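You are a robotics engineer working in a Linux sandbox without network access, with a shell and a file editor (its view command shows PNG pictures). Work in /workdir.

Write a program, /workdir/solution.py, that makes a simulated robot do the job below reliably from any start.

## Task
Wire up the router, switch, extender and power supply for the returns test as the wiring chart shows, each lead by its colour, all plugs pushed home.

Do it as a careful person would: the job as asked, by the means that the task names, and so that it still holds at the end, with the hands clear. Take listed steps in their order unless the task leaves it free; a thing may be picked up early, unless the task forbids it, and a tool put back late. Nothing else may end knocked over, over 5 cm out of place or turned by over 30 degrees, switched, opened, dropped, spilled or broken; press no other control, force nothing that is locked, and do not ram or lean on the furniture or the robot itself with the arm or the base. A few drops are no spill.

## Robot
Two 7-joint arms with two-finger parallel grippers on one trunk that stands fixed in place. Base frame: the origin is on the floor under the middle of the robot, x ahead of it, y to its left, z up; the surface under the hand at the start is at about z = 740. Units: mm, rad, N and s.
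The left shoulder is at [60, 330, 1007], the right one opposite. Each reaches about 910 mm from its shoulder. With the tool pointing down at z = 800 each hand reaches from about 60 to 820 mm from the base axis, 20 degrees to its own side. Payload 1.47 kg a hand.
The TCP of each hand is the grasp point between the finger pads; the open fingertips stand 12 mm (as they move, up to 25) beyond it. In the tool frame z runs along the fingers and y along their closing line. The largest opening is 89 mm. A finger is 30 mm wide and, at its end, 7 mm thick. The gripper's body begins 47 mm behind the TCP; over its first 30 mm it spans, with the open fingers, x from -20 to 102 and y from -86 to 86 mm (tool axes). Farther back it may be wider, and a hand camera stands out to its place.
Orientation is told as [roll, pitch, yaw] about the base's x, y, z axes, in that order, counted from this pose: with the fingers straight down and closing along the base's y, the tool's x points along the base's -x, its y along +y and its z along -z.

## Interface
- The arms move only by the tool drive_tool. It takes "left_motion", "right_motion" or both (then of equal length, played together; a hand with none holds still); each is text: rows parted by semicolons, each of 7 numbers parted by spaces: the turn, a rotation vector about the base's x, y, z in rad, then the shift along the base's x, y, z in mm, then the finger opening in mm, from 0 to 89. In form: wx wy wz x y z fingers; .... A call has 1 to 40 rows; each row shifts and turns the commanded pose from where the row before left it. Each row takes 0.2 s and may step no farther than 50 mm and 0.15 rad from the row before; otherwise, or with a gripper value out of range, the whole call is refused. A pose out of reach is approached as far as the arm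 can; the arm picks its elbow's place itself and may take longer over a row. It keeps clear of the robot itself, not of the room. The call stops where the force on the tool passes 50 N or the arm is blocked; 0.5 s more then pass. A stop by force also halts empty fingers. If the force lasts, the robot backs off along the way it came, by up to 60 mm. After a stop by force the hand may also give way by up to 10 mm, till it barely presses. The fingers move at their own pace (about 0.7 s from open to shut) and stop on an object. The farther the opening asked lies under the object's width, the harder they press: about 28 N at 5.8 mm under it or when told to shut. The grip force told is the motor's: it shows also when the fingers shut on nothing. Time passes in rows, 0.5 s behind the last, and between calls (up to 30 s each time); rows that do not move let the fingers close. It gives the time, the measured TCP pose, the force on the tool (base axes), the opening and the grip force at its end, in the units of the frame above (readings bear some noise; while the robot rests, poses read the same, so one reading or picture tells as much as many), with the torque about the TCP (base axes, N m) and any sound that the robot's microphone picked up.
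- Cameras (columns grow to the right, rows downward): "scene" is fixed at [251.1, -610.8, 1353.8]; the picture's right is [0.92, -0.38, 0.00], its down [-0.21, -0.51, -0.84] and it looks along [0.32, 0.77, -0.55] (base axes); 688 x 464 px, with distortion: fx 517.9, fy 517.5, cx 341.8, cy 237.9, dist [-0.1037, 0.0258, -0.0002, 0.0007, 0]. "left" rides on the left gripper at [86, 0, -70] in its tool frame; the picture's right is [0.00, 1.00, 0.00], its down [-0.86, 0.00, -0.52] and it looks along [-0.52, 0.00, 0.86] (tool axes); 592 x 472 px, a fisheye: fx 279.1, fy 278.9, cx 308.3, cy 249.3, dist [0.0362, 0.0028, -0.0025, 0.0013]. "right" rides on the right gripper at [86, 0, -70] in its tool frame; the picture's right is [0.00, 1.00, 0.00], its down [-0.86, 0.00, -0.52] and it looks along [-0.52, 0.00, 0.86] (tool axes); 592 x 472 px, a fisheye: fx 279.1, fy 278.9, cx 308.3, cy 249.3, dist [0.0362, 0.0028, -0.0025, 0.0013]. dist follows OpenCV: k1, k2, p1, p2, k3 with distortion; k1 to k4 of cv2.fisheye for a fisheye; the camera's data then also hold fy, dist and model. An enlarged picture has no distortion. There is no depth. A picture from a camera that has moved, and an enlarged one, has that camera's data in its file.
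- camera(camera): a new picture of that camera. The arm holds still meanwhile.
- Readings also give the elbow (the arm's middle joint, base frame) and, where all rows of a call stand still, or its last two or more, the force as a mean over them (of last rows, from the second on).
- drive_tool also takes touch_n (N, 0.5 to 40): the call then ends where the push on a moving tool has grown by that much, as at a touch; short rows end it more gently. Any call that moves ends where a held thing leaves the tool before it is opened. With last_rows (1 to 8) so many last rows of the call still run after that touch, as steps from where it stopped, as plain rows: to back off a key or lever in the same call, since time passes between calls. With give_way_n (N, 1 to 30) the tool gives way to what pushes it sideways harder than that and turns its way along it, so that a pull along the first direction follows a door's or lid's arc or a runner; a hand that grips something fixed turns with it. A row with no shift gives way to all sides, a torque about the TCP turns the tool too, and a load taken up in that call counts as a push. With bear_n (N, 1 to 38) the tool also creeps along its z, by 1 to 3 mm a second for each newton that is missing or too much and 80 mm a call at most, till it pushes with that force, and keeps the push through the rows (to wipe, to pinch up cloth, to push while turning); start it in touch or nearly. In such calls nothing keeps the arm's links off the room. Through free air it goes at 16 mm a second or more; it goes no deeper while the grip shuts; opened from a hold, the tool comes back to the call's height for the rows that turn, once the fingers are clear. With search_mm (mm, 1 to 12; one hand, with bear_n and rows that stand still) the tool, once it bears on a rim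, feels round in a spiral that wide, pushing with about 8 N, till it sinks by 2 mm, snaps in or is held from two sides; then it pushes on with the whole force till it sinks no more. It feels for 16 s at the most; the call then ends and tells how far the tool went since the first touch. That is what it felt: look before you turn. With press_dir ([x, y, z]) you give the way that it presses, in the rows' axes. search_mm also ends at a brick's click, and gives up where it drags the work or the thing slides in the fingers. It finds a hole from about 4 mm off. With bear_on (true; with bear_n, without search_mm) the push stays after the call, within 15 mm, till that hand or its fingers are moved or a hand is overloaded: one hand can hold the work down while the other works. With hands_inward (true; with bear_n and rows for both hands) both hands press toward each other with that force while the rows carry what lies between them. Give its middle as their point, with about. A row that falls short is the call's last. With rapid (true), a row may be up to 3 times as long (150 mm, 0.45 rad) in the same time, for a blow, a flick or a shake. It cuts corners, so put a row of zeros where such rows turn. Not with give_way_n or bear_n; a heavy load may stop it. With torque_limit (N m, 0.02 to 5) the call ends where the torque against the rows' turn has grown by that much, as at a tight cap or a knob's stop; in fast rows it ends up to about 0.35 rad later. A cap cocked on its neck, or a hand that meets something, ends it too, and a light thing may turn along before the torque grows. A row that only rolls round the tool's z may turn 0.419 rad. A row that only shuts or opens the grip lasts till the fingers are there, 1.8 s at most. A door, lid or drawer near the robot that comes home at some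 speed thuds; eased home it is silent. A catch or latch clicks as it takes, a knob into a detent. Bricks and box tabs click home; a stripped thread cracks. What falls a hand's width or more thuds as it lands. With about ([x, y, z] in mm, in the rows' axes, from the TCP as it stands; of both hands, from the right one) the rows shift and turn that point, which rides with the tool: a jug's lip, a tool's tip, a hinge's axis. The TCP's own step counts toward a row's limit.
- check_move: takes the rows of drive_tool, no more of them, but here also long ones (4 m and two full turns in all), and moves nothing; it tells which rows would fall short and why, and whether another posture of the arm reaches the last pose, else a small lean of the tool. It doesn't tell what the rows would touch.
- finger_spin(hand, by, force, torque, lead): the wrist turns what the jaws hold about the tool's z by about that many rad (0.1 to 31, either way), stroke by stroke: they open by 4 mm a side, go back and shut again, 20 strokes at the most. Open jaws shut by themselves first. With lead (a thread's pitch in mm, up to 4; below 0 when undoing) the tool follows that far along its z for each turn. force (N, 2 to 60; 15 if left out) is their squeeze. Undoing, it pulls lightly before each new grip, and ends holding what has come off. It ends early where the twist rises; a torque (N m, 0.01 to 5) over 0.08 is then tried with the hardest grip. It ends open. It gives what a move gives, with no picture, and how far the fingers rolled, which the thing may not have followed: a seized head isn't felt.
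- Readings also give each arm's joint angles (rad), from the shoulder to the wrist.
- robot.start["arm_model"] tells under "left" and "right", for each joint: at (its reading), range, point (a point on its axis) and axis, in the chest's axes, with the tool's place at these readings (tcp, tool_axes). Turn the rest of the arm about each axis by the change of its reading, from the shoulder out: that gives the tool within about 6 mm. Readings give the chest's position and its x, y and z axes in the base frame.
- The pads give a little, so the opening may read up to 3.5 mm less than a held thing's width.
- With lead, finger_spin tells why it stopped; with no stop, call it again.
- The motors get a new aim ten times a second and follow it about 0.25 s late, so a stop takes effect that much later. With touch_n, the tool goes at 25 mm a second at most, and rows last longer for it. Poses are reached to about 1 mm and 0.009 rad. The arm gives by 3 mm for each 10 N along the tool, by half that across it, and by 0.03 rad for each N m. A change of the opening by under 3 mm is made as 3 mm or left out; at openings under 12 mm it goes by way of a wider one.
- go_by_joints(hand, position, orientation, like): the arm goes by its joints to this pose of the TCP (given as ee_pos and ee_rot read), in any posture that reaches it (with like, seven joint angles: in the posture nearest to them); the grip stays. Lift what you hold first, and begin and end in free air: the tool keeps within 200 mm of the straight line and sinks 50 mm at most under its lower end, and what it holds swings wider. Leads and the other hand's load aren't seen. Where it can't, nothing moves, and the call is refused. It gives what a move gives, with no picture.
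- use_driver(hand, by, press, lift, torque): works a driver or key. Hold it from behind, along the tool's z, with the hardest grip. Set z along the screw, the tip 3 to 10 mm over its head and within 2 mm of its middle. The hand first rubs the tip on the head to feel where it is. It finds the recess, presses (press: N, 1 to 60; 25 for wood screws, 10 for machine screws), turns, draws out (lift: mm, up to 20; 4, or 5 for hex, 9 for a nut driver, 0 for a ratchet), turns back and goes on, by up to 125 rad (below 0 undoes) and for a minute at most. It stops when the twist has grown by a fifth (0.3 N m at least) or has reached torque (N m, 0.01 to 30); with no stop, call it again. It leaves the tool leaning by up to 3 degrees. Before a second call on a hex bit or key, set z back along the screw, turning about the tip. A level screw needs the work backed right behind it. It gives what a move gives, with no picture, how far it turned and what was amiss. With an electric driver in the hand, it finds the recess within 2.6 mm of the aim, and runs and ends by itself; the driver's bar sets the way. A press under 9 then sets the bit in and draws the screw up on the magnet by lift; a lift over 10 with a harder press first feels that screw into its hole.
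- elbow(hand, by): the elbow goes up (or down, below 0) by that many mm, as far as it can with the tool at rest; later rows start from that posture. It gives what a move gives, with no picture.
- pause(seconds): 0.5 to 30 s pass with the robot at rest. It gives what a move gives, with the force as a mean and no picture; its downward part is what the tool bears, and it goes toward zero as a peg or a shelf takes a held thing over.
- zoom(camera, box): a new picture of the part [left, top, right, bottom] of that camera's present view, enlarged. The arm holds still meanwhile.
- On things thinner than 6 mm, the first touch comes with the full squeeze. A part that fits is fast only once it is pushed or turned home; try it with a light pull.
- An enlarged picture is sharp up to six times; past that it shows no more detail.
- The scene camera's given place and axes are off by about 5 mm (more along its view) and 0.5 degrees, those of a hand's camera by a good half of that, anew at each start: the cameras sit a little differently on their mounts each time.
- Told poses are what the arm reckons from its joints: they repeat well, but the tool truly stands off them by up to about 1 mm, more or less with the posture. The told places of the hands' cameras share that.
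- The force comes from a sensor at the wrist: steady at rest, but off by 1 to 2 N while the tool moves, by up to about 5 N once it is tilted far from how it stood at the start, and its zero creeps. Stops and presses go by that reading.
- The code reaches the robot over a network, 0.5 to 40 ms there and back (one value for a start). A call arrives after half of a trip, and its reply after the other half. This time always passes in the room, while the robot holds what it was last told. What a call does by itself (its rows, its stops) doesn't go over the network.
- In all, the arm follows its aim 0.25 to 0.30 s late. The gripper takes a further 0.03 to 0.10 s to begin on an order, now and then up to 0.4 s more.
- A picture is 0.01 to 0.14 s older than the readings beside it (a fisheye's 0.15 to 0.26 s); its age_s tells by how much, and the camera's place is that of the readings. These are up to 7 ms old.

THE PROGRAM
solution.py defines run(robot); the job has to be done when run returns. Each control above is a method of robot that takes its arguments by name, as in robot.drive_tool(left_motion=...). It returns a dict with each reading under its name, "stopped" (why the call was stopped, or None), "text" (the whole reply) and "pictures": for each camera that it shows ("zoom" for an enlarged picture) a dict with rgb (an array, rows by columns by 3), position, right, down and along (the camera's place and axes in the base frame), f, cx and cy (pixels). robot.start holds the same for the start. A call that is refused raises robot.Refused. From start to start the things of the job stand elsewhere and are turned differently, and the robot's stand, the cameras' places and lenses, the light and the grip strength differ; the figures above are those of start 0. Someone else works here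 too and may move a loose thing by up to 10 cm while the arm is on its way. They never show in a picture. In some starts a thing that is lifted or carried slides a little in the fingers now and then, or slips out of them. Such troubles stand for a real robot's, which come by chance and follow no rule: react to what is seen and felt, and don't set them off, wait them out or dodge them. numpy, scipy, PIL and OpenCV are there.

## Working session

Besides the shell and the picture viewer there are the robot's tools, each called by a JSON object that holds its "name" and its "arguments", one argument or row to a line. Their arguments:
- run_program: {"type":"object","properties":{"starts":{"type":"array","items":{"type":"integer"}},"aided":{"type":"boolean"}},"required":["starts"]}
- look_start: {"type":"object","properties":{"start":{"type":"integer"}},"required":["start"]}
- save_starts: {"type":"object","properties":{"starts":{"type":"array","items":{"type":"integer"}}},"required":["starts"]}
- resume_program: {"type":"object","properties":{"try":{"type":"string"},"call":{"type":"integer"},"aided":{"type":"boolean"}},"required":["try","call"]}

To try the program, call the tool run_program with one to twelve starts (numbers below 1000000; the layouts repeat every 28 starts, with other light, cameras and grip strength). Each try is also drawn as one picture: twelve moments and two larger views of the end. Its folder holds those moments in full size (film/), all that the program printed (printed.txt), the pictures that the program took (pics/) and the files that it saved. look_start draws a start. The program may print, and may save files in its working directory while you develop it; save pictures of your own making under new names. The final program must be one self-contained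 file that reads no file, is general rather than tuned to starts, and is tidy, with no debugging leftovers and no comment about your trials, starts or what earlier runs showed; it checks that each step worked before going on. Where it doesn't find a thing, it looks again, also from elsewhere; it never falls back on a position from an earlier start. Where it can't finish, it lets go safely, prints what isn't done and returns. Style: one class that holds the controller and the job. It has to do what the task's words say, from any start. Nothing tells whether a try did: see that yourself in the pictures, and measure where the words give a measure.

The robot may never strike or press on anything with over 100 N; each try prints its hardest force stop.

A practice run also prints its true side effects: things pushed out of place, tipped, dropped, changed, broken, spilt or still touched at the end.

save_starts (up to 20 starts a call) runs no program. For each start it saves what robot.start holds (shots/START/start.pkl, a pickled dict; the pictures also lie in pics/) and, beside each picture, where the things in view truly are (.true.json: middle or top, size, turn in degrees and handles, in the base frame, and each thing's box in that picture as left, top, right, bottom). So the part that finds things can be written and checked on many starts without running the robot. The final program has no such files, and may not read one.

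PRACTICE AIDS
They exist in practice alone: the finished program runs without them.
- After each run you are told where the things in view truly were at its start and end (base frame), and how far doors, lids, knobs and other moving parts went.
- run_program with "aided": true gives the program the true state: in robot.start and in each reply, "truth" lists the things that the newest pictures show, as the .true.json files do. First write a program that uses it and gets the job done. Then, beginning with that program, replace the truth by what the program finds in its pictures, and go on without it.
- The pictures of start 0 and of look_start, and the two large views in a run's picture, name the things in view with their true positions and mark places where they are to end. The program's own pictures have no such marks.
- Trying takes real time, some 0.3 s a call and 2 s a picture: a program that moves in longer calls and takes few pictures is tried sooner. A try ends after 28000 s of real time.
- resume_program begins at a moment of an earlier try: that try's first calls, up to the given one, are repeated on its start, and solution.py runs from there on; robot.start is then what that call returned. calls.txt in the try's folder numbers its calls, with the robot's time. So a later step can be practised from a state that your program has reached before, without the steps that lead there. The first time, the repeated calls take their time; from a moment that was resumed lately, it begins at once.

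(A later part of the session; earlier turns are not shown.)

```bash
cd /workdir; sed -n 330,660p core.py
```

```text
    def colour_shares(image):
        """For each lead, how surely each pixel has its colour, from 0 to 1."""
        hue, saturation, value = cv2.split(cv2.cvtColor(image, cv2.COLOR_RGB2HSV))
        vivid = np.clip((saturation * value / (value + 8) - 0.25) / 0.2, 0, 1)
        return {colour: vivid * ((hue - low) % 360 <= high - low) for colour, ((low, high), _) in COLOURS.items()}

    def read_chart(self, hand, left):
        """Reads each lead's sockets, from left to right, off the chart behind the row. Gives whether it did."""
        self.use(hand)
        self.move(hand, self.on_row(hand, [-60, left, 225]), self.attitude(1.0, self.row[hand][3]))
        view = self.look(hand)
        self.rest(hand)
        columns = CHART_SCALE * np.array([offset for _, offset in SOCKETS.values()])
        x, y, yaw = (values.reshape(-1, 1) for values in np.meshgrid(
            np.arange(190, 330, 7.0), np.arange(-160, 160, 2.7), np.radians(np.arange(-12, 13, 2))))
        x, y = x - columns * np.sin(yaw), y + columns * np.cos(yaw)
        grid = self.on_row(hand, np.stack([x, y, np.full_like(x, CHART_HEIGHT)], -1))
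        lines = {colour: self.sample(view, grid, cv2.GaussianBlur(share, (0, 0), 1))
                 for colour, share in self.colour_shares(self.balanced(view)).items()}
        best = sum(lines.values()).sum(1).argmax()
        chart = {colour: [name for name, share in zip(SOCKETS, shares[best]) if share > 0.4]
                 for colour, shares in lines.items()}
        if any(len(names) != 2 or SOCKETS[names[0]][0] != SOCKETS[names[1]][0] for names in chart.values()):
            return False
        self.chart = chart
        return True

    # ----------------------------------------------------------------- plugs

    def kind(self, colour):
        return SOCKETS[self.chart[colour][0]][0]

    def shape(self, colour):
        return PLUGS[self.kind(colour)]

    def loose_count(self, colour):
        return sum(name not in self.seated for name in self.chart[colour])

    def map_table(self, view):
        """Each lead's colour on a 1 mm map of the table before the row, without seated plugs; and the map's places."""
        hand, level = view["hand"], 6.4 - SOCKET_HEIGHT
        camera = self.from_row(hand, view["position"])
        x, y = np.meshgrid(np.arange(-400.0, 10), np.arange(-400.0, 400), indexing="ij")
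        grid = self.on_row(hand, np.stack([x, y, np.full_like(x, level)], -1))
        near = np.abs(y - camera[1]) < 240
        shares = self.colour_shares(self.sample(view, grid, self.balanced(view)) * near[..., None])
        for colour, names in self.chart.items():
            for name in self.seated.keys() & names:
                body = self.plug_parts(colour)[0] * 1.15 + [-15, SOCKETS[name][1], 0]
                shadow = body + (camera - body) * ((level - body[:, 2]) / (camera[2] - body[:, 2]))[:, None]
                cv2.fillConvexPoly(shares[colour], cv2.convexHull(np.int32(shadow[:, 1::-1] + 400)), 0)
        return shares, grid

    def spot_plugs(self, colour, share, grid, count):
        """The likeliest plugs in one colour's map."""
        share = cv2.resize(share, None, fx=0.5, fy=0.5, interpolation=cv2.INTER_AREA)
        places = (grid[::2, ::2] + grid[1::2, 1::2]) / 2
        x, y = np.meshgrid(np.arange(-20, 21) * 2.0, np.arange(-20, 21) * 2.0, indexing="ij")
        headings = np.radians(np.arange(-180, 180, 7.5))
        scores = []
        for heading in headings:
            ahead = x * np.cos(heading) + y * np.sin(heading)
            aside = np.abs(y * np.cos(heading) - x * np.sin(heading))
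            body = np.clip(15.5 - np.abs(ahead), 0, 2) * np.clip(6.8 - aside, 0, 2) * (1 + (aside > 3))
            boot = (ahead < -16) * (ahead > -33) * np.clip(3 - aside, 0, 2)
            flanks = (np.abs(ahead) < 18) * (aside > 12) * (aside < 17)
            nose = (ahead > 19) * (ahead < 27) * (aside < 7)
            pattern = sum(weight * part / part.sum()
                          for weight, part in ((0.8, body), (0.2, boot), (-0.4, flanks), (-0.3, nose)))
            scores.append(cv2.filter2D(share, -1, np.float32(pattern)))
        scores = np.array(scores)
        best, found = scores.max(0), []
        turned = np.arctan2(*(grid[1, 0] - grid[0, 0])[1::-1])
        for _ in range(count):
            i, j = np.unravel_index(best.argmax(), best.shape)
            if best[i, j] < 0.6:
                break
            axes = self.attitude(yaw=headings[scores[:, i, j].argmax()] + turned)
            found.append({"colour": colour, "place": places[i, j], "axes": axes, "likeness": float(best[i, j])})
            local = (places - places[i, j]) @ axes
            best[(np.abs(local[..., 0] + 8) < 32) & (np.abs(local[..., 1]) < 11)] = 0
        return found

    def plug_parts(self, colour):
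        """Points round a plug's body, its boot, and the room where its cord may begin."""
        half, corner = np.array(self.shape(colour)["half"]), self.shape(colour)["corner"]
        a, b = np.meshgrid(np.linspace(0, np.pi / 2, 6), np.linspace(0, np.pi / 2, 6))
        eighth = np.stack([np.cos(a) * np.cos(b), np.sin(a) * np.cos(b), np.sin(b)], -1).reshape(-1, 3)
        eighth = eighth * corner + half - corner
        body = np.concatenate([eighth * [i, j, k] for i in (-1, 1) for j in (-1, 1) for k in (-1, 1)])
        angle = np.linspace(0, 2 * np.pi, 24, endpoint=False)
        ring = np.stack([np.zeros_like(angle), np.cos(angle), np.sin(angle)], 1)
        boot = np.concatenate([ring * 4.3 - [15, 0, 0], ring * 2.8 - [25, 0, 0]])
        cord = np.concatenate([ring * 2.4 - [25, 0, 0], ring * 3.5 - [40, 0, 0]])
        return body, boot, cord

    def outline(self, view, parts, place, axes, scale):
        """Points along the silhouette of a plug's body and boot, their pixels and outward normals."""
        hulls = []
        for points in parts:
            pixels = self.project(view, place + points @ axes.T)
            order = cv2.convexHull(np.float32(pixels), returnPoints=False)[:, 0]
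            order = np.append(order, order[0])
            sides = np.diff(pixels[order], axis=0)
            lengths = np.linalg.norm(sides, axis=1) + 1e-9
            hulls.append((points[order], pixels[order], sides[:, ::-1] * [1, -1] / lengths[:, None], lengths))
        found = []
        for part, (points, pixels, normals, lengths) in enumerate(hulls[:2]):
            ends = np.concatenate([[0], np.cumsum(lengths)])
            way = np.arange(0, ends[-1], 0.8 * scale)
            side = np.searchsorted(ends, way, "right") - 1
            share = ((way - ends[side]) / lengths[side])[:, None]
            at = pixels[side] * (1 - share) + pixels[side + 1] * share
            clear = np.ones(len(at), bool)
            for other, (_, corners, outward, _) in enumerate(hulls):
                if other != part:
                    clear &= ((at[:, None] - corners[:-1]) * outward).sum(2).max(1) > 0.4 * scale
            found.append([v[clear] for v in (points[side] * (1 - share) + points[side + 1] * share, at, normals[side])])
        return [np.concatenate(v) for v in zip(*found)]

    def edges(self, tint, value, pixels, normals, scale, reach):
        """Looks up to `reach` mm across an outline for where a colour ends: the pixels, and which were found."""
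        step = max(0.5, 0.06 * scale)
        half = int(reach * scale / step) + 3
        across = np.arange(-half, half + 1) * step
        along = np.linspace(-0.3, 0.3, 5)[:, None] * scale * (normals[:, ::-1] * [-1, 1])[:, None, None]
        grid = pixels[:, None, None] + across[:, None, None] * normals[:, None, None] + along
        tint, value = (map_coordinates(image, [grid[..., 1], grid[..., 0]], order=1, mode="nearest").mean(2)
                       for image in (tint, value))
        profile, vivid = np.sqrt(np.maximum(tint, 0) + 4), tint / (value + 8)
        fall = profile[:, :-4] - profile[:, 4:]
        middle, wide = np.arange(2, 2 * half - 1), max(2, int(0.4 * scale / step))
        fade = vivid[:, np.maximum(middle - wide, 0)] - vivid[:, np.minimum(middle + wide, 2 * half)]
        row, at = np.arange(len(pixels)), np.clip((fall * np.clip(fade / 0.2, 0, 1)).argmax(1), 1, fall.shape[1] - 2)
        offset = across[at + 2] + step * self.peak(fall[row, at - 1], fall[row, at], fall[row, at + 1])
        return pixels + offset[:, None] * normals, (fade[row, at] > 0.08) & (fall[row, at] > 0)

    def fit_plug(self, views, plug, doubt, usable=None):
        """Moves a plug's model onto its silhouettes, within `doubt` (mm along and rad about its own axes).

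        "match" is the share of the outline that is seen where the model has it."""
        parts = self.plug_parts(plug["colour"])
        colour = np.float32(COLOURS[plug["colour"]][1])
        colour = (colour - colour.mean()) / np.linalg.norm(colour - colour.mean())
        images = [self.balanced(view) for view in views]
        images = [(image @ colour, image.max(2)) for image in images]

        def posed(change):
            turn = Rotation.from_rotvec(change[3:]).as_matrix()
            return plug["place"] + plug["axes"] @ change[:3], plug["axes"] @ turn

        def misses(change):
            place, axes = posed(change)
            return np.concatenate([((self.project(view, place + points @ axes.T) - pixels) * normals).sum(1) / scale
                                   for view, points, pixels, normals, scale in seen])

        change = np.zeros(6)
        for reach in (4, 3, 2, 1.2, 0.8, 0.6):
            place, axes = posed(change)
            seen, total = [], 0
            for view, (tint, value) in zip(views, images):
                scale = view["f"] / ((place - view["position"]) @ view["axes"][2])
                points, pixels, normals = self.outline(view, parts, place, axes, scale)
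                pixels, found = self.edges(tint, value, pixels, normals, scale, reach)
                wanted = np.ones(len(points), bool) if usable is None else usable(points)
                found &= wanted
                total += wanted.sum()
                seen.append((view, points[found], pixels[found], normals[found], scale))
            change = self.solve(misses, change, doubt, reach / 4)
        place, axes = posed(change)
        return {**plug, "place": place, "axes": axes, "match": np.sum(np.abs(misses(change)) < 0.4) / max(total, 1)}

    def fit_leaning(self, views, plug):
        """The best fit to a plug that was mapped from the first view as lying flat, but may lean on something."""
        line = (views[0]["position"] - plug["place"]) / (views[0]["position"] - plug["place"])[2]
        guesses = [{**plug, "place": plug["place"] + up * line, "axes": plug["axes"] @ self.attitude(pitch)}
                   for up, pitch in ((2, 0), (6, -0.3), (6, 0.3), (12, 0), (12, -0.6))]
        return max((self.fit_plug(views, guess, [4, 4, 4, 0.2, 0.2, 0.15]) for guess in guesses),
                   key=lambda fit: fit["match"])

    def survey(self, left):
        """Looks down on the table at this part of the row; gives the colour maps, their places and the loose plugs."""
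        left = np.clip(left, -250, 250)
        side = self.on_row(self.active, [-150, left, 0])[1]
        hand = self.active if abs(side) < 80 else "left" if side > 0 else "right"
        self.use(hand)
        self.opening[hand] = NARROW
        self.go(hand, self.on_row(hand, [-140, left, 165]), self.attitude(yaw=self.row[hand][3]))
        shares, grid = self.map_table(self.look(hand))
        plugs = {colour: self.spot_plugs(colour, shares[colour], grid, self.loose_count(colour)) for colour in shares}
        for colour, found in plugs.items():
            sure = [self.from_row(hand, plug["place"])[1] for plug in found if plug["likeness"] > 0.85]
            if sure:
                self.last_seen[colour] = np.mean(sure)
        return shares, grid, plugs

    # ---------------------------------------------------------------- taking

    def go(self, hand, place, axes):
        """Moves the hand to a place, keeping over the plugs and devices; on a long carry it stops if the cord pulls."""
        here, _ = self.pose(hand)
        guard = {"touch_n": 15} if self.opening[hand] == 0 and np.linalg.norm(place - here) > 200 else {}
        if here[2] < TRAVEL_Z - 5:
            self.lift(hand)
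        self.move(hand, np.array([*place[:2], max(place[2], TRAVEL_Z)]), axes, step=30, **guard)
        if place[2] < TRAVEL_Z:
            self.move(hand, place, axes, step=12)

    def lift(self, hand):
        here, _ = self.pose(hand)
        self.move(hand, np.array([*here[:2], max(here[2], TRAVEL_Z)]), step=10)

    def lower(self, hand, height):
        """Lowers the hand gently till it touches something; gives how far over `height` it stopped."""
        coarse = max(self.pose(hand)[0][2] - height - 10, 0)
        count = min(int(coarse / 2) + 1, 24)
        self.drive(hand, [[0, 0, 0, 0, 0, -coarse / count]] * count + [[0, 0, 0, 0, 0, -1]] * 14, touch_n=3)
        return self.pose(hand)[0][2] - height

    def drag(self, hand, shift):
        """Slides the hand along, but no farther than it goes easily."""
        self.drive(hand, [[0, 0, 0, *shift / 12]] * 12, touch_n=7)

    def set_opening(self, hand, opening):
        self.opening[hand] = opening
        self.drive(hand, [np.zeros(6)] * 3)

    def holds(self, hand):
        return self.opening[hand] == 0 and self.state[hand + "_width"] > 6

    def force(self, hand):
        return np.array(self.state.get(hand + "_mean force") or self.state[hand + "_contact_force"], float)

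    def grip_pose(self, place, heading, pitch, back=0.0):
        """The hand's pose on a plug: fingertips level with its underside, just short of the body's front."""
        ahead = 10 - back - 25 * np.sin(pitch) - 15 * np.cos(pitch)
        up = 24.8 * np.cos(pitch) + 15 * np.sin(pitch) - 6.4
        return place + self.attitude(yaw=heading) @ [ahead, 0, up], self.attitude(pitch, heading)

    def reaches(self, hand, poses):
        place, axes = self.pose(hand)
        rows = []
        for to_place, to_axes in poses:
            rows.append([*Rotation.from_matrix(to_axes @ axes.T).as_rotvec(), *(to_place - place), NARROW])
            place, axes = to_place, to_axes
        text = ";".join(" ".join(f"{v:.4f}" for v in row) for row in rows)
        return "fall short" not in self.robot.check_move(**{hand + "_motion": text})["text"]

    def choose_grip(self, plug, goal, turn=0.0):
        """A hand, and its least pitch, that can take the plug and bring it to the goal, pointing at the row.

        With a turn of pi the hand takes the plug from the front and swings it round outward."""
        for pitch in (0.0,) if turn else (0.0, 0.1, 0.2, 0.3, 0.4):
            options = []
            for hand, side in HANDS.items():
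                last = self.row[hand][3] + 0.92 * turn * side
                poses = [self.grip_pose(plug["place"], self.heading(plug["axes"]) + turn, pitch),
                         self.grip_pose(goal, last, pitch)]
                shoulder = [60, 330 * side, 1007]
                stretch = max(np.linalg.norm(place + 247 * axes[:, 2] - shoulder) for place, axes in poses)
                if stretch < 705 and side * self.heading(poses[0][1]) > (-0.2 if turn else -1.3):
                    grip = {"hand": hand, "pitch": pitch, "turn": turn, "last_heading": last - turn}
                    options.append((stretch - 25 * (hand == self.active), grip, poses))
            for _, grip, poses in sorted(options, key=lambda option: option[0]):
                self.use(grip["hand"])
                way = [(place + [0, 0, rise], axes) for place, axes in poses for rise in (55, 0, 55)]
                if self.reaches(grip["hand"], way):
                    return grip
        return None

    def examine(self, grip, plug):
        """Looks at a lying plug from two sides close by; gives it with its exact pose, and the last view."""
        hand = grip["hand"]

        def hover(aside, up):
            place, axes = self.grip_pose(plug["place"], self.heading(plug["axes"]) + grip["turn"], grip["pitch"])
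            self.go(hand, np.array([*(place + aside * axes[:, 1])[:2], TRAVEL_Z + up]), axes)

        self.opening[hand] = NARROW
        hover(-50 if self.from_row(hand, plug["place"])[1] > 0 else 50, 10)
        views = [self.look(hand, plug["place"], 50)]
        shares, grid = self.map_table(views[0])
        near = np.linalg.norm(grid - plug["place"], axis=2) < 55
        found = [other for other in self.spot_plugs(plug["colour"], shares[plug["colour"]] * near, grid, 2)
                 if np.linalg.norm(other["place"] - plug["place"]) < 18
                 and other["axes"][:, 0] @ plug["axes"][:, 0] > 0.7]
        if not found:
            raise RuntimeError("the plug isn't where it was seen")
        plug = self.fit_plug(views, found[0], [4, 4, 0.3, 0.01, 0.01, 0.15])
        hover(0, 0)
        views.append(self.look(hand, plug["place"], 38))
        plug = self.fit_plug(views, plug, [3, 3, 2, 0.02, 0.04, 0.1])
        if plug["match"] < 0.75:
            plug = max(plug, self.fit_leaning(views, found[0]), key=lambda fit: fit["match"] + 0.1 * (fit is plug))
        if plug["match"] < 0.4:
            raise RuntimeError("the plug isn't seen clearly")
        return plug, views[-1]

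    def finger_place(self, view, plug, heading):
        """The grip with the least in its way, the side with more room (1 is left), and if a cord lies beside it."""
        half = self.shape(plug["colour"])["half"]
        ahead, aside = np.meshgrid(np.arange(-51.0, 33), np.arange(-32.0, 33))
        grid = plug["place"] + np.stack([ahead, aside, np.zeros_like(ahead)], -1) @ self.attitude(yaw=heading).T
        image = self.balanced(view)
        low, top = (self.colour_shares(self.sample(view, grid + [0, 0, up], image)) for up in (-3, half[2]))
        flanks = np.abs(aside) > half[1] + 2.5
        cords = sum(low.values()) * flanks
        plugs = sum(cv2.morphologyEx(share, cv2.MORPH_OPEN, np.ones((9, 9))) for share in low.values()) * flanks
        cover = sum(share for colour, share in top.items() if colour != plug["colour"]) * (np.abs(aside) < 5)
        inward, left, _ = np.moveaxis(self.from_row(view["hand"], grid), -1, 0)
        hindrance = 0.01 * cords + 0.5 * plugs + cover * (np.abs(ahead) < 15) + 2 * (inward > -1)
        for name in self.seated:
            off = np.abs(left - SOCKETS[name][1])
            hindrance += 2 * (inward > -42) * (off < 10) + 0.3 * (inward > -75) * (off < 3)
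        spans = {back: (np.abs(ahead + 5 + back) < 17) & (np.abs(aside) < opening / 2 + 9)
                 for back, opening in GRIPS.items()}
        failed = [back for place, back in self.grips_tried if np.linalg.norm(place - plug["place"]) < 8]

        def cost(back):
            hindered = hindrance[spans[back]].sum()
            return (hindered + 0.2 * abs(back) + 50 * failed.count(back)
                    + (hindered + 6 * len(failed) if back in FIRM_GRIPS else 8))

        back = min(GRIPS, key=cost)
        self.grips_tried.append((plug["place"], back))
        crowding = (hindrance * np.sign(aside))[spans[0] | spans[back]].sum()
        return back, np.clip(-crowding, -1, 1), cords[spans[back]].sum() > 8

    def in_hand(self, grip, plug):
        """The pose of a plug in the fingers that have just closed on it."""
        place, axes = self.pose(grip["hand"])
```

```bash
cd /workdir; sed -n 660,990p core.py; cat tail.py fault.py mk.sh ev.sh resume_tail.py
```

```text
        place, axes = self.pose(grip["hand"])
        offset, lean = (plug["place"] - place) @ axes, plug["axes"][:, 0] @ axes
        return {**plug, "place": offset * [1, 0, 1],
                "axes": self.attitude(np.arctan2(lean[2], abs(lean[0])), grip["turn"])}

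    def take(self, grip, plug):
        """Grips a lying plug and lifts it; gives its pose in the hand. A hemmed-in plug is only drawn clear."""
        hand = grip["hand"]
        plug, view = self.examine(grip, plug)
        heading = self.heading(plug["axes"]) + grip["turn"]
        back, room, cord_beside = self.finger_place(view, plug, heading)
        width = 2 * self.shape(plug["colour"])["half"][1]
        place, axes = self.grip_pose(plug["place"], heading, grip["pitch"], back)
        place += room * max((GRIPS[back] - width) / 2 - 2, 0) * axes[:, 1]
        self.opening[hand] = GRIPS[back]
        self.move(hand, place + [0, 0, 40], axes, step=12)
        self.move(hand, place + [0, 0, 39], axes)
        early = self.lower(hand, place[2])
        if early > 7:
            raise RuntimeError("the fingers land on something")
        self.move(hand, place + [0, 0, max(early + 1.0, 4.6 * cord_beside * (GRIPS[back] > width + 3))], axes)
        self.set_opening(hand, 0.0)
        if self.state[hand + "_width"] < 1.5:
            raise RuntimeError("the fingers close on nothing")
        if back not in FIRM_GRIPS or abs(self.state[hand + "_width"] - width) > 1.2:
            self.drag(hand, self.attitude(yaw=heading) @ [45 if back < -5 else -45, 15 * room, 3])
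            self.set_opening(hand, NARROW)
            raise RuntimeError("the plug had to be drawn clear first")
        held = self.in_hand(grip, plug)
        self.lift(hand)
        return held

    def hand_pose(self, held, place, heading):
        """The hand's pose that brings the plug it holds, level, to this place and heading."""
        axes = self.attitude(yaw=heading) @ held["axes"].T
        return place - axes @ held["place"], axes

    def put_down(self, grip, held, place):
        """Lays the held plug on the table."""
        hand, height = grip["hand"], TABLE_Z + self.shape(held["colour"])["half"][2]
        place, axes = self.hand_pose(held, np.array([*place[:2], height]), grip["last_heading"])
        self.go(hand, place + [0, 0, 20], axes)
        self.lower(hand, place[2])
        self.move(hand, self.pose(hand)[0] + [0, 0, 1])
        self.set_opening(hand, NARROW)
        self.lift(hand)

    def let_go(self):
        """Lays down what the hand may hold, away from the faces, and lifts the hand clear."""
        hand = self.active
        if self.holds(hand):
            ahead = self.from_row(hand, self.pose(hand)[0])[0]
            self.drag(hand, self.attitude(yaw=self.row[hand][3])[:, 0] * min(-95 - ahead, -1))
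            self.lower(hand, TABLE_Z + 25)
        self.set_opening(hand, NARROW)
        self.lift(hand)

    # -------------------------------------------------------------- plugging

    def check_hold(self, hand, held, view):
        """The plug's pose in the hand as the view shows it, unless it has slid."""
        place, axes = self.pose(hand)
        plug = {**held, "place": place + axes @ held["place"], "axes": axes @ held["axes"]}
        half = self.shape(held["colour"])["half"]

        def free_of_pads(points):
            return (np.abs(points[:, 1]) < half[1] - 1.8) | ((held["place"] + points @ held["axes"].T)[:, 0] > 16)

        seen = self.fit_plug([view], plug, [2, 1, 0.1, 0.002, 0.01, 0.005], free_of_pads)
        if not self.holds(hand) or seen["match"] < 0.55 or np.linalg.norm(seen["place"] - plug["place"]) > 4:
            raise RuntimeError("the plug has slid in the fingers")
        return {**seen, "place": (seen["place"] - place) @ axes, "axes": axes.T @ seen["axes"]}

    def push(self, hand, held, socket):
        """Pushes the held plug straight in till it snaps or resists, then eases off; gives how deep its pin went."""
        pin = self.shape(held["colour"])["pin"]
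        row = self.attitude(yaw=self.row[hand][3])
        idle, given = self.force(hand), np.zeros(2)

        def depth():
            place, axes = self.pose(hand)
            return (place + axes @ held["place"] - socket) @ row[:, 0] + 15 + pin

        def step(shift):
            self.drive(hand, [[0, 0, 0, *(row @ shift)], np.zeros(6)])
            return (self.force(hand) - idle) @ row

        self.sounds.discard("snap")
        self.drive(hand, [[0, 0, 0, *row[:, 0] * 1.2]] * max(int((pin - depth() + 2) / 1.2), 1), touch_n=9)
        force = (self.force(hand) - idle) @ row
        for _ in range(14):
            if "snap" in self.sounds or -force[0] > (13 if depth() < 2 else 32) or depth() > pin + 4:
                break
            yielding = np.clip(force[1:] / 5, -0.7, 0.7)
            given += yielding
            force = step([2.2, *yielding])
        deepest = depth()
        for _ in range(5):
            if -force[0] < 2:
                break
            force = step([force[0] / 2.9, *-given])
            given *= 0
        return deepest

    def insert(self, hand, held, name):
        """Brings the held plug to its socket, pushes it in and lets it go."""
        pin, yaw = self.shape(held["colour"])["pin"], self.row[hand][3]
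        row = self.attitude(yaw=yaw)
        socket = self.on_row(hand, [0, SOCKETS[name][1], 0])
        self.go(hand, *self.hand_pose(held, socket - row[:, 0] * (15 + pin + 15), yaw))
        view = self.look(hand, socket - row[:, 0] * 35, 45)
        held = self.check_hold(hand, held, view)
        seen = self.see_socket(view, name, 3)
        if seen is not None:
            line = (seen - view["position"]) / np.linalg.norm(seen - view["position"])
            socket = seen + line * ((socket - seen) @ line)
        for aim in ((0, 0), (0, 1.6), (0, -1.6), (1.6, 0), (-1.6, 0)):
            place, axes = self.hand_pose(held, socket + row @ [-15 - pin - 3, *aim], yaw)
            for _ in range(2):
                self.move(hand, place, axes, step=6)
            if np.linalg.norm(self.pose(hand)[0] - place) > 3:
                raise RuntimeError("the hand doesn't reach the socket")
            if self.push(hand, held, socket) > 2.5 or "snap" in self.sounds:
                self.set_opening(hand, NARROW)
                self.lift(hand)
                return
        raise RuntimeError("the plug doesn't enter its socket")

    def plug_in_socket(self, hand, colour, name):
        """The plug that is seen in this socket, with its "gap" from home, or None."""
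        home, axes = self.on_row(hand, [-15, SOCKETS[name][1], 0]), self.attitude(yaw=self.row[hand][3])
        view = self.look(hand, home, 38)
        plug = max((self.fit_plug([view], {"colour": colour, "place": home - out * axes[:, 0], "axes": axes},
                                  [4, 1, 0.05, 0.01, 0.005, 0.02]) for out in (0, 5, 10)), key=lambda fit: fit["match"])
        gap, left, _ = (home - plug["place"]) @ axes
        return {**plug, "gap": gap} if plug["match"] > 0.55 and abs(left) < 3 and -4 < gap < 14 else None

    def press_home(self, grip, plug, name):
        """Takes a plug that stands in its socket and pushes it in all the way."""
        hand, above = grip["hand"], self.pose(grip["hand"])
        place, axes = self.grip_pose(plug["place"], self.row[hand][3], grip["pitch"])
        self.go(hand, place, axes)
        self.move(hand, place, axes)
        self.set_opening(hand, 0.0)
        if self.holds(hand):
            self.push(hand, self.in_hand(grip, plug), self.on_row(hand, [0, SOCKETS[name][1], 0]))
        self.set_opening(hand, NARROW)
        self.go(hand, *above)

    def confirm(self, grip, colour, name, largest_gap):
        """Looks at a socket from above, presses its plug if it stands out, and notes it as seated once it is home."""
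        hand = grip["hand"]
        self.seated.pop(name, None)
        for aside in (30, -60, 30, 0):
            plug = self.plug_in_socket(hand, colour, name)
            if plug is None:
                self.move(hand, self.pose(hand)[0] + [0, aside, 0])
            elif plug["gap"] < largest_gap:
                self.seated[name] = {"grip": grip, "colour": colour, "gap": plug["gap"], "pose": self.pose(hand)}
                return
            else:
                self.press_home(grip, plug, name)
                largest_gap = 3.0
        raise RuntimeError(f"the {colour} plug isn't home in {name}")

    def inspect(self):
        """Looks at every seated plug again from where it was first seen at home."""
        for name in sorted(self.seated, key=lambda name: self.seated[name]["grip"]["hand"] != self.active):
            seat = self.seated[name]
            hand = seat["grip"]["hand"]
            self.use(hand)
            self.opening[hand] = NARROW
            self.go(hand, *seat["pose"])
            self.confirm(seat["grip"], seat["colour"], name, seat["gap"] + 1.8)
        self.sounds.discard("pop")

    # ---------------------------------------------------------------- the job

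    def lefts(self, colour):
        return [SOCKETS[name][1] for name in self.chart[colour]]

    def is_long(self, colour):
        return np.ptp(self.lefts(colour)) > 200

    def open_stages(self):
        """The work to come as (colour, ends plugged in): from left to right, long leads finished last."""
        colours = sorted(self.chart, key=lambda colour: -self.lefts(colour)[0])
        stages = ([(colour, 1 if self.is_long(colour) else 2) for colour in colours]
                  + [(colour, 2) for colour in reversed(colours) if self.is_long(colour)])
        return [(colour, ends) for colour, ends in stages
                if self.tries[colour, ends] < TRIES and not self.seated.keys() >= set(self.chart[colour][:ends])]

    def from_lane(self, places, colour, ends):
        """How far places from the row lie outside the strip of table that this stage's lead will sweep."""
        ahead, left, lefts = places[..., 0], places[..., 1], self.lefts(colour)[:ends]
        beside = np.maximum(left - lefts[0], lefts[-1] - left) - 16 * (ahead > -70)
        return np.maximum(beside, (-195 if ends == 2 else -120) - ahead)

    def set_aside(self, plug, shares, grid, stage, wanted):
        """Lays a plug, pointing at the row, on a roomy spot near `wanted`. Gives whether a hand could."""
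        colour = plug["colour"]
        places, now = self.from_row(self.active, grid), self.from_row(self.active, plug["place"])
        ahead, left = places[..., 0], places[..., 1]
        follows = (np.abs(left - now[1]) < 24) | (ahead < now[0] - 15)
        taken = cv2.medianBlur(np.uint8(sum(shares.values()) - shares[colour] * follows > 0.5), 3)
        room = cv2.erode(cv2.distanceTransform(1 - taken, cv2.DIST_L2, 3), np.ones((61, 1)), anchor=(0, 35))
        barred = (ahead > -110) | (ahead < -235) | (np.abs(left) > 290)
        for other, ends in {stage, *self.open_stages()}:
            if (other != colour or ends == 1) and (not self.is_long(other) or (other, ends) == stage):
                room = np.minimum(room, self.from_lane(places, other, ends) - 20)
                barred |= self.from_lane(places, other, ends) < 32
        for name in self.seated.keys() & self.chart[colour]:
            barred |= np.abs(left - SOCKETS[name][1]) > max(abs(wanted[1] - SOCKETS[name][1]), 40) + 10
        cost = np.linalg.norm(places - wanted, axis=2) + 5 * np.maximum(35 - room, 0) + 500 * barred
        goal = grid[np.unravel_index(cost.argmin(), cost.shape)]
        grip = self.choose_grip(plug, goal) or self.choose_grip(plug, goal, np.pi)
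        if grip:
            self.put_down(grip, self.take(grip, plug), goal)
        return grip is not None

    def find_plugs(self, colour, sight):
        """The survey that shows a lead's loose plugs best; looks elsewhere if this one doesn't show them well."""
        near = [self.from_row(self.active, plug["place"])[1] for plug in sight[2][colour][:1]]
        for left in (*near, self.last_seen.get(colour, 0), 200, -200):
            plugs = sight[2][colour]
            if len(plugs) == self.loose_count(colour) and min(plug["likeness"] for plug in plugs) > 0.85:
                break
            sight = max(sight, self.survey(left),
                        key=lambda seen: sum(plug["likeness"] ** 4 for plug in seen[2][colour]))
        if not sight[2][colour]:
            raise RuntimeError(f"no loose {colour} plug is to be seen")
        return sight

    def clear_lane(self, stage, sight):
        """Sets aside one plug that this stage's lead would cover. Gives whether it moved one."""
        shares, grid, plugs = sight
        colour, ends = stage
        others = [plug for other, found in plugs.items() for plug in found if other != colour]
        if ends == 1 and len(plugs[colour]) == 2:
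            second = min(plugs[colour], key=lambda plug: plug["place"][1])
            if self.from_row(self.active, second["place"])[0] > -70:
                others.append(second)
        for plug in others:
            place = self.from_row(self.active, plug["place"])
            in_the_way = plug["likeness"] > 0.8 and self.from_lane(place, *stage) < 22
            if in_the_way and self.clearings[stage, plug["colour"]] < 4:
                self.clearings[stage, plug["colour"]] += 1
                if plug["colour"] == colour:
                    place[0] = -170
                if self.set_aside(plug, shares, grid, stage, place):
                    return True
        return False

    def advance(self, stage):
        """Does the next thing for a stage: clears its lane of a plug, or plugs one end in."""
        colour, ends = stage
        lane = np.mean(self.lefts(colour)[:ends])
        sight = self.survey((lane + self.last_seen.get(colour, lane)) / 2 + (0, 0, 0, 45, -45)[self.tries[stage] % 5])
        if self.clear_lane(stage, sight):
            return
        shares, grid, plugs = self.find_plugs(colour, sight)
        names = [name for name in self.chart[colour][:ends] if name not in self.seated]
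        own = sorted(plugs[colour], key=lambda plug: -plug["place"][1])
        right_first = len(names) == 2 and np.mean([self.from_row(self.active, plug["place"])[1] for plug in own]) > lane
        plug, name = (own[-1], names[-1]) if right_first else (own[0], names[0])
        grip = self.choose_grip(plug, self.on_row(self.active, [-10, SOCKETS[name][1], 0]))
        if grip:
            self.insert(grip["hand"], self.take(grip, plug), name)
            self.confirm(grip, colour, name, 3.0 if "snap" in self.sounds else -np.inf)
            return
        place = self.from_row(self.active, plug["place"])
        halfway = (place + [-120, SOCKETS[name][1], place[2]]) / 2
        if not any(self.set_aside(plug, shares, grid, stage, wanted) for wanted in (halfway, place)):
            raise RuntimeError(f"no hand reaches the {colour} plug")

    def prepare(self):
        """Finds the sockets with both hands' cameras and reads the chart."""
        for hand in HANDS:
            self.rest(hand)
        for hand in reversed(HANDS):
            if not any(self.calibrate(hand, spot) for spot in LOOKOUTS):
                raise RuntimeError(f"the {hand} camera doesn't find the sockets")
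        if not any(self.read_chart(hand, left) for hand in HANDS for left in (0, 70, -70)):
            raise RuntimeError("the wiring chart can't be read")

    def wire_up(self):
        """Works through the stages; inspects the plugs when one was heard to pop out, and at the end."""
        for _ in range(6 * TRIES):
            stages = self.open_stages()
            try:
                if stages and "pop" not in self.sounds:
                    self.advance(stages[0])
                else:
                    self.inspect()
                    if not stages:
                        return
            except (RuntimeError, self.robot.Refused) as trouble:
                print(f"Trying again: {trouble}.")
                self.let_go()
            if stages:
                self.tries[stages[0]] += 1

    def work(self):
        try:
            self.prepare()
            self.wire_up()
        except (RuntimeError, self.robot.Refused) as trouble:
            print(f"Giving up: {trouble}.")
        missing = [f"{colour} into {name}" for colour, names in self.chart.items() for name in names
                   if name not in self.seated]
        if missing or not self.chart:
            print("Not done:", ", ".join(missing) or "no lead is plugged in")
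        else:
            print("All plugs are home.")
        try:
            self.use(None)
        except (RuntimeError, self.robot.Refused) as trouble:
            print(f"The hand can't go to rest: {trouble}.")


def run(robot):
    Wiring(robot).work()


import pickle
np.set_printoptions(precision=2, suppress=True, linewidth=200)
def ang(A): return np.degrees(Rotation.from_matrix(A).as_euler('xyz'))
class Dev(Wiring):
    def P(self, *a): print(f"[{self.robot.n:4d} {self.state['time_s']:6.1f}]", *a)
    def tr(self, colour):
        return [(t['centre'], t['yaw'] + 90, t['tilt']) for t in self.robot.truth or [] if t['name'] == colour + ' plug']
    def look(self, hand, at=None, reach=35.0):
        v = super().look(hand, at, reach)
        self.log.append(dict(n=self.robot.n, view={k: x for k, x in v.items() if k != 'rgb'}, at=at, truth=self.robot.truth, seated=set(self.seated), state={k: x for k, x in self.state.items() if k != 'pictures'})); v['n'] = self.robot.n; return v
    def drive(self, hand, rows, **o):
        r = super().drive(hand, rows, **o); s = self.state
        extra = [l[:110] if 'as much as was asked' not in l else 'touch' for l in s['text'].split('\n') if l and not l.startswith(('left_', 'right_', 'chest', 'time_s', 'left joints', 'right joints'))]
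        if extra or r or self.loud: self.P('      drv', hand, s[hand + '_ee_pos'], s[hand + '_ee_rot'], 'F', self.force(hand), 'w', s[hand + '_width'], extra)
        return r
    def find_row(self, view):
        r = super().find_row(view); self.P('ROW', round(float(r[0]), 1), r[1]); return r
    def adjust(self, *a):
        self.agree = super().adjust(*a); return self.agree
    def calibrate(self, hand, spot):
        self.agree = 0; r = super().calibrate(hand, spot); self.P('CAL', hand, r, self.agree, self.row[hand], self.camera_error[hand]); return r
    def read_chart(self, *a):
        r = super().read_chart(*a); self.P('CHART', r, self.chart == {'red': ['router POWER', 'supply A'], 'orange': ['supply B', 'switch POWER'], 'yellow': ['switch 2', 'extender LAN'], 'green': ['supply C', 'extender POWER'], 'blue': ['router LAN', 'switch UPLINK']}); return r
    def advance(self, stage):
        self.P('=== ADVANCE', stage); return super().advance(stage)
    def survey(self, left):
        r = super().survey(left); self.P('survey', round(left), self.active, ' '.join(f"{c[0]}{p['likeness']:.2f}{np.int32(self.from_row(self.active, p['place'])[:2])}{ang(p['axes'])[2]:.0f}" for c in r[2] for p in r[2][c])); return r
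    def choose_grip(self, plug, goal, *a):
        r = super().choose_grip(plug, goal, *a); self.P('choose', plug['colour'], plug['place'][:2], round(ang(plug['axes'])[2]), '->', goal[:2], r and (r['hand'], r['pitch'], r['turn'])); return r
    def fit_plug(self, views, plug, doubt, usable=None):
        r = super().fit_plug(views, plug, doubt, usable); self.fits.append(dict(n=[v['n'] for v in views], plug=plug, out=r, doubt=doubt))
        self.P('  fit', plug['colour'], r['place'], ang(r['axes']), 'd', (r['place'] - plug['place']) @ plug['axes'], f"m {r['match']:.2f}", [t for t in self.tr(plug['colour']) if np.linalg.norm(t[0] - r['place']) < 25] or ''); return r
    def finger_place(self, *a):
        r = super().finger_place(*a); self.P('  BACK', r[0], round(float(r[1]), 1), bool(r[2])); return r
    def lower(self, *a):
        r = super().lower(*a); self.P('  LOWER', round(r, 1)); return r
    def take(self, *a, **k):
        r = super().take(*a, **k); self.P('  HELD', r['place'], ang(r['axes']), 'w', self.state[a[0]['hand'] + '_width']); return r
    def see_socket(self, view, name, doubt):
        r = super().see_socket(view, name, doubt)
        if doubt == 3: self.P('  socket', name, None if r is None else self.from_row(view['hand'], r) - [0, SOCKETS[name][1], 0])
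        return r
    def push(self, hand, held, socket):
        self.loud = True
        r = super().push(hand, held, socket); self.loud = False; self.P('  PUSH', 'snap' in self.sounds, round(r, 1)); return r
    def plug_in_socket(self, *a):
        r = super().plug_in_socket(*a); self.P('  GAP', a[1:], r and round(r['match'], 2), r and round(r['gap'], 1)); return r
    def press_home(self, *a):
        self.P('PRESS HOME', a[2]); return super().press_home(*a)
    def inspect(self):
        self.P('=== INSPECT', self.sounds); return super().inspect()
    def set_aside(self, plug, *a):
        self.P('SET ASIDE', plug['colour']); return super().set_aside(plug, *a)
class Counted:
    def __init__(self, robot): self.r = robot; self.n = 0; self.start = robot.start; self.Refused = robot.Refused; self.truth = robot.start.get('truth')
    def __getattr__(self, name):
        def f(**k):
            self.n += 1; r = getattr(self.r, name)(**k)
            if r.get('pictures'): self.truth = r.get('truth')
            return r
        return f
MAIN = Dev
def run(robot):
    d = MAIN(Counted(robot)); d.log = []; d.fits = []; d.loud = False
    import sys, traceback
    out = sys.stdout; sys.stdout = open('dev.txt', 'w')
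    try: d.work()
    except Exception: traceback.print_exc(file=sys.stdout)
    finally:
        sys.stdout.close(); sys.stdout = out
        pickle.dump(dict(log=d.log, fits=d.fits, row=d.row, err=d.camera_error, white=d.white, chart=d.chart), open('log.pkl', 'wb'))
        print(''.join(l for l in open('dev.txt') if not l.startswith('['))[-700:])
class Faulty(Dev):
    rng = None; weak = False; faults = 0
    def r(self):
        if self.rng is None: self.rng = np.random.default_rng(int(self.robot.start['pictures']['scene']['rgb'].sum()))
        return self.rng
    def insert(self, hand, held, name):
        r = self.r(); u = r.random() if self.faults < 7 else 1
        if u < 0.5: self.faults += 1
        if u < 0.28:
            here, axes = self.pose(hand); to = self.on_row(hand, [-60, SOCKETS[name][1], 52]); t = r.uniform(0.2, 1)
            roll = r.choice([0, -0.8, 0.8]) if self.kind(held['colour']) == 'net' else 0
            self.P('FAULT drop', held['colour'], round(t, 2), roll)
            self.move(hand, here + t * (to - here) * [1, 1, 0] + [0, 0, 15 * abs(roll)], self.attitude(0, self.heading(axes) * (1 - t) + r.uniform(-.4, .4), roll))
            self.set_opening(hand, 30); self.set_opening(hand, 0.0)
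        elif u < 0.42:
            d = r.uniform(-1, 1, 3) * [4, 0, 4]; p = r.uniform(-.15, .15)
            self.P('FAULT slide', held['colour'], d, round(p, 2))
            held = {**held, 'place': held['place'] + d, 'axes': self.attitude(p) @ held['axes']}
        elif u < 0.5:
            self.P('FAULT weak'); self.weak = True
        return super().insert(hand, held, name)
    def push(self, hand, held, socket):
        if not self.weak: return super().push(hand, held, socket)
        self.weak = False; self.sounds.discard('snap')
        self.drive(hand, [[0, 0, 0, 1.2, 0, 0]] * int(self.r().integers(6, 10)), touch_n=5); return 5
MAIN = Faulty
#!/bin/bash
# mk.sh RUN CALL : resume build
printf "class X(Resumed):\n    SRC, CALL = '$1', $2\nMAIN = X\n" > x.py; cat core.py tail.py resume_tail.py x.py > solution.py
#!/bin/bash
grep -E "ADVANCE|ASIDE|survey|choose.*None|Trying|BACK|LOWER|HELD|PUSH|heard: (pop|thud)|INSPECT|PRESS|FAULT|^[A-Z]" $1/dev.txt | sed -E 's/^\[ *([0-9]+) +[0-9.]+\] +=== /\n\1 /; s/^\[[^]]*\] +/ /; s/HELD.* w /w/; s/  +/ /g; s/Trying again:/ !!/; s/drv.*heard/heard/' | tr -d "'" | awk '/^$/{print "";next}{printf "%s", $0}' ; echo

class Resumed(Dev):
    SRC, CALL = 'RUN', 0
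    def prepare(self):
        L = pickle.load(open('/workdir/runs/' + self.SRC + '/log.pkl', 'rb'))
        self.row, self.camera_error, self.white, self.chart = L['row'], L['err'], L['white'], L['chart']
        last = [l for l in L['log'] if l['n'] <= self.CALL][-1]
        self.active = last['view']['hand']; self.opening[self.active] = NARROW
        for h in HANDS:
            v = [l for l in L['log'] if l['at'] is None and l['view']['hand'] == h][0]
            pl = np.array(v['state'][h + '_ee_pos']); ax = Rotation.from_euler('xyz', v['state'][h + '_ee_rot']).as_matrix(); v = v['view']
            self.mount[h] = {**v, 'rgb': np.zeros((472, 592, 3)), 'told_position': (v['told_position'] - pl) @ ax, 'told_axes': v['told_axes'] @ ax}
        for name in last['seated']:
            colour = [c for c in self.chart if name in self.chart[c]][0]; h = 'left' if SOCKETS[name][1] + self.row['left'][1] > 0 else 'right'
            pl, ax = self.grip_pose(self.on_row(h, [-15, SOCKETS[name][1], 0]), self.row[h][3], 0); pl[2] = TRAVEL_Z
            self.seated[name] = dict(grip=dict(hand=h, pitch=0.0, turn=0.0), colour=colour, gap=0.5, pose=(pl, ax))
```

```bash
cd /workdir; ls runs | tail -30; ./ev.sh runs/026_start84 | cut -c1-330 | tail -45; cat maps2.py
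```

```text
018_start45
018_start46
018_start47
018_start49
019_start40
020_start40
021_start40
022_start40
023_start50
023_start51
023_start52
023_start54
023_start55
023_start56
023_start59
023_start60
023_start62
023_start64
023_start68
023_start74
024_start56
025_start40
026_start57
026_start58
026_start61
026_start63
026_start76
026_start80
026_start81
026_start84
93 ADVANCE (red, 2) survey 130 left r0.97[-93 120]8 r0.97[-83 72]8 o1.00[-101 10]23 o1.00[-85 -37]15 g0.97[-133 -79]-7 b0.97[-155 220]-22 SET ASIDE blue BACK 0 -0.0 False LOWER -0.4 w15.2 LOWER 0.3
112 ADVANCE (red, 2) survey 130 left r0.97[-83 72]8 r0.97[-93 120]8 o1.00[-101 10]23 o1.00[-83 -37]15 g0.97[-133 -79]-7 b0.98[-149 226]-15 BACK 0 -0.0 False LOWER 0.4 w12.5 PUSH True 9.6
141 ADVANCE (red, 2) survey 175 left r0.96[-77 76]-37 o1.00[-101 10]23 o0.99[-85 -37]15 b0.98[-149 226]-15 BACK 0 -0.0 False LOWER 0.9 w12.5 FAULT drop red 0.97 0 !! the plug has slid in the fingers.
162 ADVANCE (red, 2) survey 75 left r0.98[-19 172]8 o1.00[-83 -37]15 o0.99[-101 10]23 y0.68[-275 -155]173 g0.97[-133 -79]-7 b0.97[-149 226]-15 BACK 19 -1.0 False LOWER 0.4 !! the plug had to be drawn clear first.
178 ADVANCE (red, 2) survey 168 left r0.98[-33 134]-7 o1.00[-101 10]23 o0.99[-83 -37]15 b0.98[-149 226]-15 BACK 0 -0.0 False LOWER 1.6 w12.5 FAULT drop red 0.84 0 !! the plug has slid in the fingers.
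199 ADVANCE (red, 2) survey 149 left r0.97[-33 126]-15 o1.00[-99 8]15 o0.99[-85 -39]15 g0.95[-133 -81]-7 b0.98[-149 226]-15 BACK 0 -0.0 False LOWER 1.0 w12.5 PUSH True 10.4
228 ADVANCE (orange, 2) survey 7 left o0.99[-99 10]23 o0.99[-83 -37]15 y0.98[-137 -213]-30 y0.63[-271 -157]165 g0.96[-139 -167]-7 g0.94[-133 -79]-7 b0.97[-151 226]-15 BACK 0 -0.0 False LOWER 1.2 w12.5 PUSH True 10.1
257 ADVANCE (orange, 2) survey 8 left o0.99[-75 -35]-37 y0.98[-137 -213]-30 y0.64[-269 -157]165 g0.95[-139 -167]-7 g0.92[-135 -73]-15 b0.97[-149 226]-15 BACK 0 -0.0 False LOWER 1.3 w12.5 PUSH True 10.0
286 ADVANCE (green, 1) survey -41 left y0.99[-137 -213]-22 y0.98[-155 -259]-22 g0.94[-139 -165]0 g0.89[-133 -75]-15 BACK 0 -0.0 False LOWER 1.2 w12.5 PUSH True 10.4
316 ADVANCE (yellow, 2) survey -214 right y1.00[-157 -257]-30 y1.00[-139 -209]-37 g0.86[-135 -169]0 SET ASIDE green BACK 0 -0.0 False LOWER 5.5 w12.5 LOWER 0.0
338 ADVANCE (yellow, 2) survey -212 right y1.00[-121 -117]-15 y0.99[-173 -223]-52 g0.93[-133 -89]8 BACK 0 -0.0 False LOWER -0.2 w14.8 PUSH True 12.4
366 ADVANCE (yellow, 2) survey -181 right y1.00[ -53 -113]23 g0.92[ -83 -103]45 BACK -12 -1.0 False LOWER -2.2 !! the plug had to be drawn clear first.
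382 ADVANCE (yellow, 2) survey -108 right y1.00[ -23 -115]15 g0.93[ -53 -105]38 SET ASIDE green BACK 19 1.0 True LOWER 5.7 !! the plug had to be drawn clear first.
398 ADVANCE (yellow, 2) survey -198 right y1.00[ -59 -125]23 g0.90[ -89 -119]45 SET ASIDE green BACK 19 1.0 True LOWER 5.5 !! the plug had to be drawn clear first.
414 ADVANCE (yellow, 2) survey -158 right y1.00[ -85 -131]38 g0.93[-111 -133]53 SET ASIDE green BACK 19 1.0 True LOWER 3.6 !! the plug had to be drawn clear first.
430 ADVANCE (yellow, 2) survey -162 right y1.00[-103 -139]45 g0.87[-129 -145]60 BACK -20 -1.0 False LOWER 0.2 !! the plug had to be drawn clear first.
446 ADVANCE (yellow, 2) survey -166 right y1.00[ -57 -115]38 g0.95[ -85 -119]53 BACK -20 -1.0 False LOWER -0.8 !! the plug had to be drawn clear first.
462 ADVANCE (yellow, 2) survey -108 right y1.00[ -33 -107]30 g0.95[ -63 -107]45 BACK -20 -1.0 False LOWER 5.2 !! the plug had to be drawn clear first.
478 ADVANCE (yellow, 2) survey -194 right y1.00[ -27 -107]30 g0.94[ -57 -105]45 BACK -12 -1.0 True LOWER 12.1 !! the fingers land on something.
490 ADVANCE (yellow, 2) survey -150 right y0.90[ -39 -117]23 g0.96[ -57 -105]45 BACK 29 -1.0 True LOWER 11.9 !! the fingers land on something.
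502 ADVANCE (yellow, 2) survey -154 right y0.80[ -45 -119]23 g0.96[ -57 -105]45 survey -120 right y1.00[ -27 -109]30 g0.97[ -57 -105]45 BACK -12 -1.0 True LOWER 11.5 !! the fingers land on something.
516 ADVANCE (yellow, 2) survey -150 right y0.90[ -37 -115]23 g0.96[ -57 -105]45 BACK 29 -1.0 True LOWER 12.2 !! the fingers land on something.
528 ADVANCE (yellow, 2) survey -108 right y1.00[ -27 -109]23 g0.98[ -57 -105]45 BACK -12 -1.0 True LOWER 11.5 !! the fingers land on something.
540 ADVANCE (yellow, 2) survey -196 right y1.00[ -27 -107]30 g0.94[ -57 -105]45 BACK 12 -1.0 True LOWER 12.2 !! the fingers land on something.
552 ADVANCE (yellow, 2) survey -150 right y0.88[ -39 -115]23 g0.97[ -57 -105]45 BACK 19 -1.0 True LOWER 11.7 !! the fingers land on something.
564 ADVANCE (green, 2) survey -116 right y1.00[ -27 -109]23 g0.97[ -57 -105]45 SET ASIDE yellow BACK -3 -1.0 True LOWER 11.6 !! the fingers land on something.
576 ADVANCE (green, 2) survey -116 right y1.00[ -27 -109]23 g0.97[ -57 -105]45 SET ASIDE yellow BACK -20 1.0 False LOWER 39.7 !! the fingers land on something.
588 ADVANCE (green, 2) survey -116 right y1.00[ -27 -109]23 g0.97[ -57 -105]45 SET ASIDE yellow BACK 29 -1.0 True LOWER 11.7 !! the fingers land on something.
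600 ADVANCE (green, 2) survey -70 right y0.84[ -41 -117]23 g0.98[ -57 -105]45 SET ASIDE yellow BACK -12 -1.0 True LOWER 12.0 !! the fingers land on something.
612 ADVANCE (green, 2) survey -160 right y0.78[ -51 -119]30 g0.95[ -57 -105]45 BACK 12 1.0 True LOWER 2.8 !! the plug had to be drawn clear first.
628 ADVANCE (green, 2) survey -116 right y1.00[ -71 -129]30 g0.94[-103 -123]53 BACK 19 1.0 True LOWER 3.6 !! the plug had to be drawn clear first.
644 ADVANCE (green, 2) survey -124 right y1.00[ -97 -137]38 g0.94[-125 -139]60 BACK 19 1.0 True LOWER 4.1 !! the plug had to be drawn clear first.
660 ADVANCE (green, 2) survey -132 right y1.00[ -77 -123]38 g0.90[-103 -127]53 BACK 12 1.0 True LOWER 9.9 !! the fingers land on something.
672 ADVANCE (green, 2) survey -82 right y0.99[ -77 -123]38 g0.93[-103 -127]53 BACK 29 1.0 False LOWER 4.5 !! the plug had to be drawn clear first.
688 ADVANCE (green, 2) survey -172 right y1.00[ -99 -143]45 g0.92[-127 -149]60 BACK 19 1.0 True LOWER 6.0 !! the plug had to be drawn clear first.
704 ADVANCE (green, 2) survey -138 right y1.00[ -77 -127]38 g0.90[-103 -129]53 BACK 12 1.0 True LOWER 9.7 !! the fingers land on something.
716 ADVANCE (green, 2) survey -128 right y1.00[ -77 -127]38 g0.91[-103 -129]53 BACK 29 1.0 False LOWER 3.1 !! the plug had to be drawn clear first.
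732 ADVANCE (green, 2) survey -128 right y1.00[-101 -149]38 g0.94[-133 -151]68 BACK 29 1.0 True LOWER 3.3 !! the plug had to be drawn clear first.
748 ADVANCE (green, 2) survey -94 right y1.00[-121 -153]53 g0.94[-145 -157]75 choose green [523.43 -82.68] 75 -> [ 659.04 -215.07] None SET ASIDE green BACK 29 1.0 True LOWER 3.7 !! the plug had to be drawn clear first.
767 ADVANCE (green, 2) survey -186 right y1.00[ -91 -129]38 g0.92[-113 -127]60 BACK 29 1.0 False LOWER 4.4 !! the plug had to be drawn clear first.
786 ADVANCE (green, 2) survey -126 right y1.00[-113 -155]45 g0.93[-141 -153]75 choose green [527.43 -78.68] 75 -> [ 659.04 -215.07] None SET ASIDE green BACK 19 1.0 True LOWER 5.2 !! the plug had to be drawn clear first.
805 ADVANCE (blue, 2) survey 158 left b0.97[-149 226]-15 BACK -3 -0.0 False LOWER -0.4 w14.8 FAULT drop blue 0.81 0.8 !! the plug has slid in the fingers.
826 ADVANCE (blue, 2) survey 158 left b0.98[-59 12]-30 BACK -20 -1.0 True LOWER -2.7 !! the plug had to be drawn clear first.
842 ADVANCE (blue, 2) survey 50 left y0.95[ -97 -129]45 g0.97[-121 -133]60 b0.99[-47 -1]-37 BACK 0 -0.0 False LOWER -2.0 w15.2 PUSH True 13.1
877 INSPECT {snap}Not done: yellow into switch 2, green into extender POWER
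import sys,cv2,numpy as np
from maps import *
rows=[]
for spec in sys.argv[1:]:
    run,lo,cnt=spec.split(':'); L,w=load('runs/'+run); ims=[]
    for l in L['log']:
        if l['at'] is None and int(lo)<=l['n'] and abs(l['state'][l['view']['hand']+'_ee_rot'][1])<0.05 and l['n']>47:
            v=view(l); h=v['hand']; c=w.from_row(h,v['position'])[1]
            x,y=np.meshgrid(np.arange(15,-345,-1.5),c+np.arange(225,-225,-1.5),indexing='ij')
            im=w.sample(v,w.on_row(h,np.stack([x,y,x*0-20],-1))); im=(255*(im/255.)**.7).astype(np.uint8)[:,:,::-1].copy()
            cv2.putText(im,f"{run[4:]} {l['n']} y={c:.0f}",(5,232),0,.45,(0,255,255),1); ims.append(im)
    ims=ims[:int(cnt)]
    while len(ims)%6: ims.append(ims[0]*0)
    rows+=[np.hstack(ims[i:i+6]) for i in range(0,len(ims),6)]
cv2.imwrite('v/a.png',np.vstack(rows))
```

```bash
cd /workdir; python3 maps2.py 026_start84:280:18; ls runs/026_start84/pics | sed -n '95,125p' | tr '\n' ' '
```

```text
216_zoom.json 216_zoom.png 229_zoom.json 229_zoom.png 233_left.json 233_left.png 236_zoom.json 236_zoom.png 239_zoom.json 239_zoom.png 249_zoom.json 249_zoom.png 262_zoom.json 262_zoom.png 265_left.json 265_left.png 268_zoom.json 268_zoom.png 270_zoom.json 270_zoom.png 280_zoom.json 280_zoom.png 293_zoom.json 293_zoom.png 296_left.json 296_left.png 299_zoom.json 299_zoom.png 301_zoom.json 301_zoom.png 311_zoom.json 
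```

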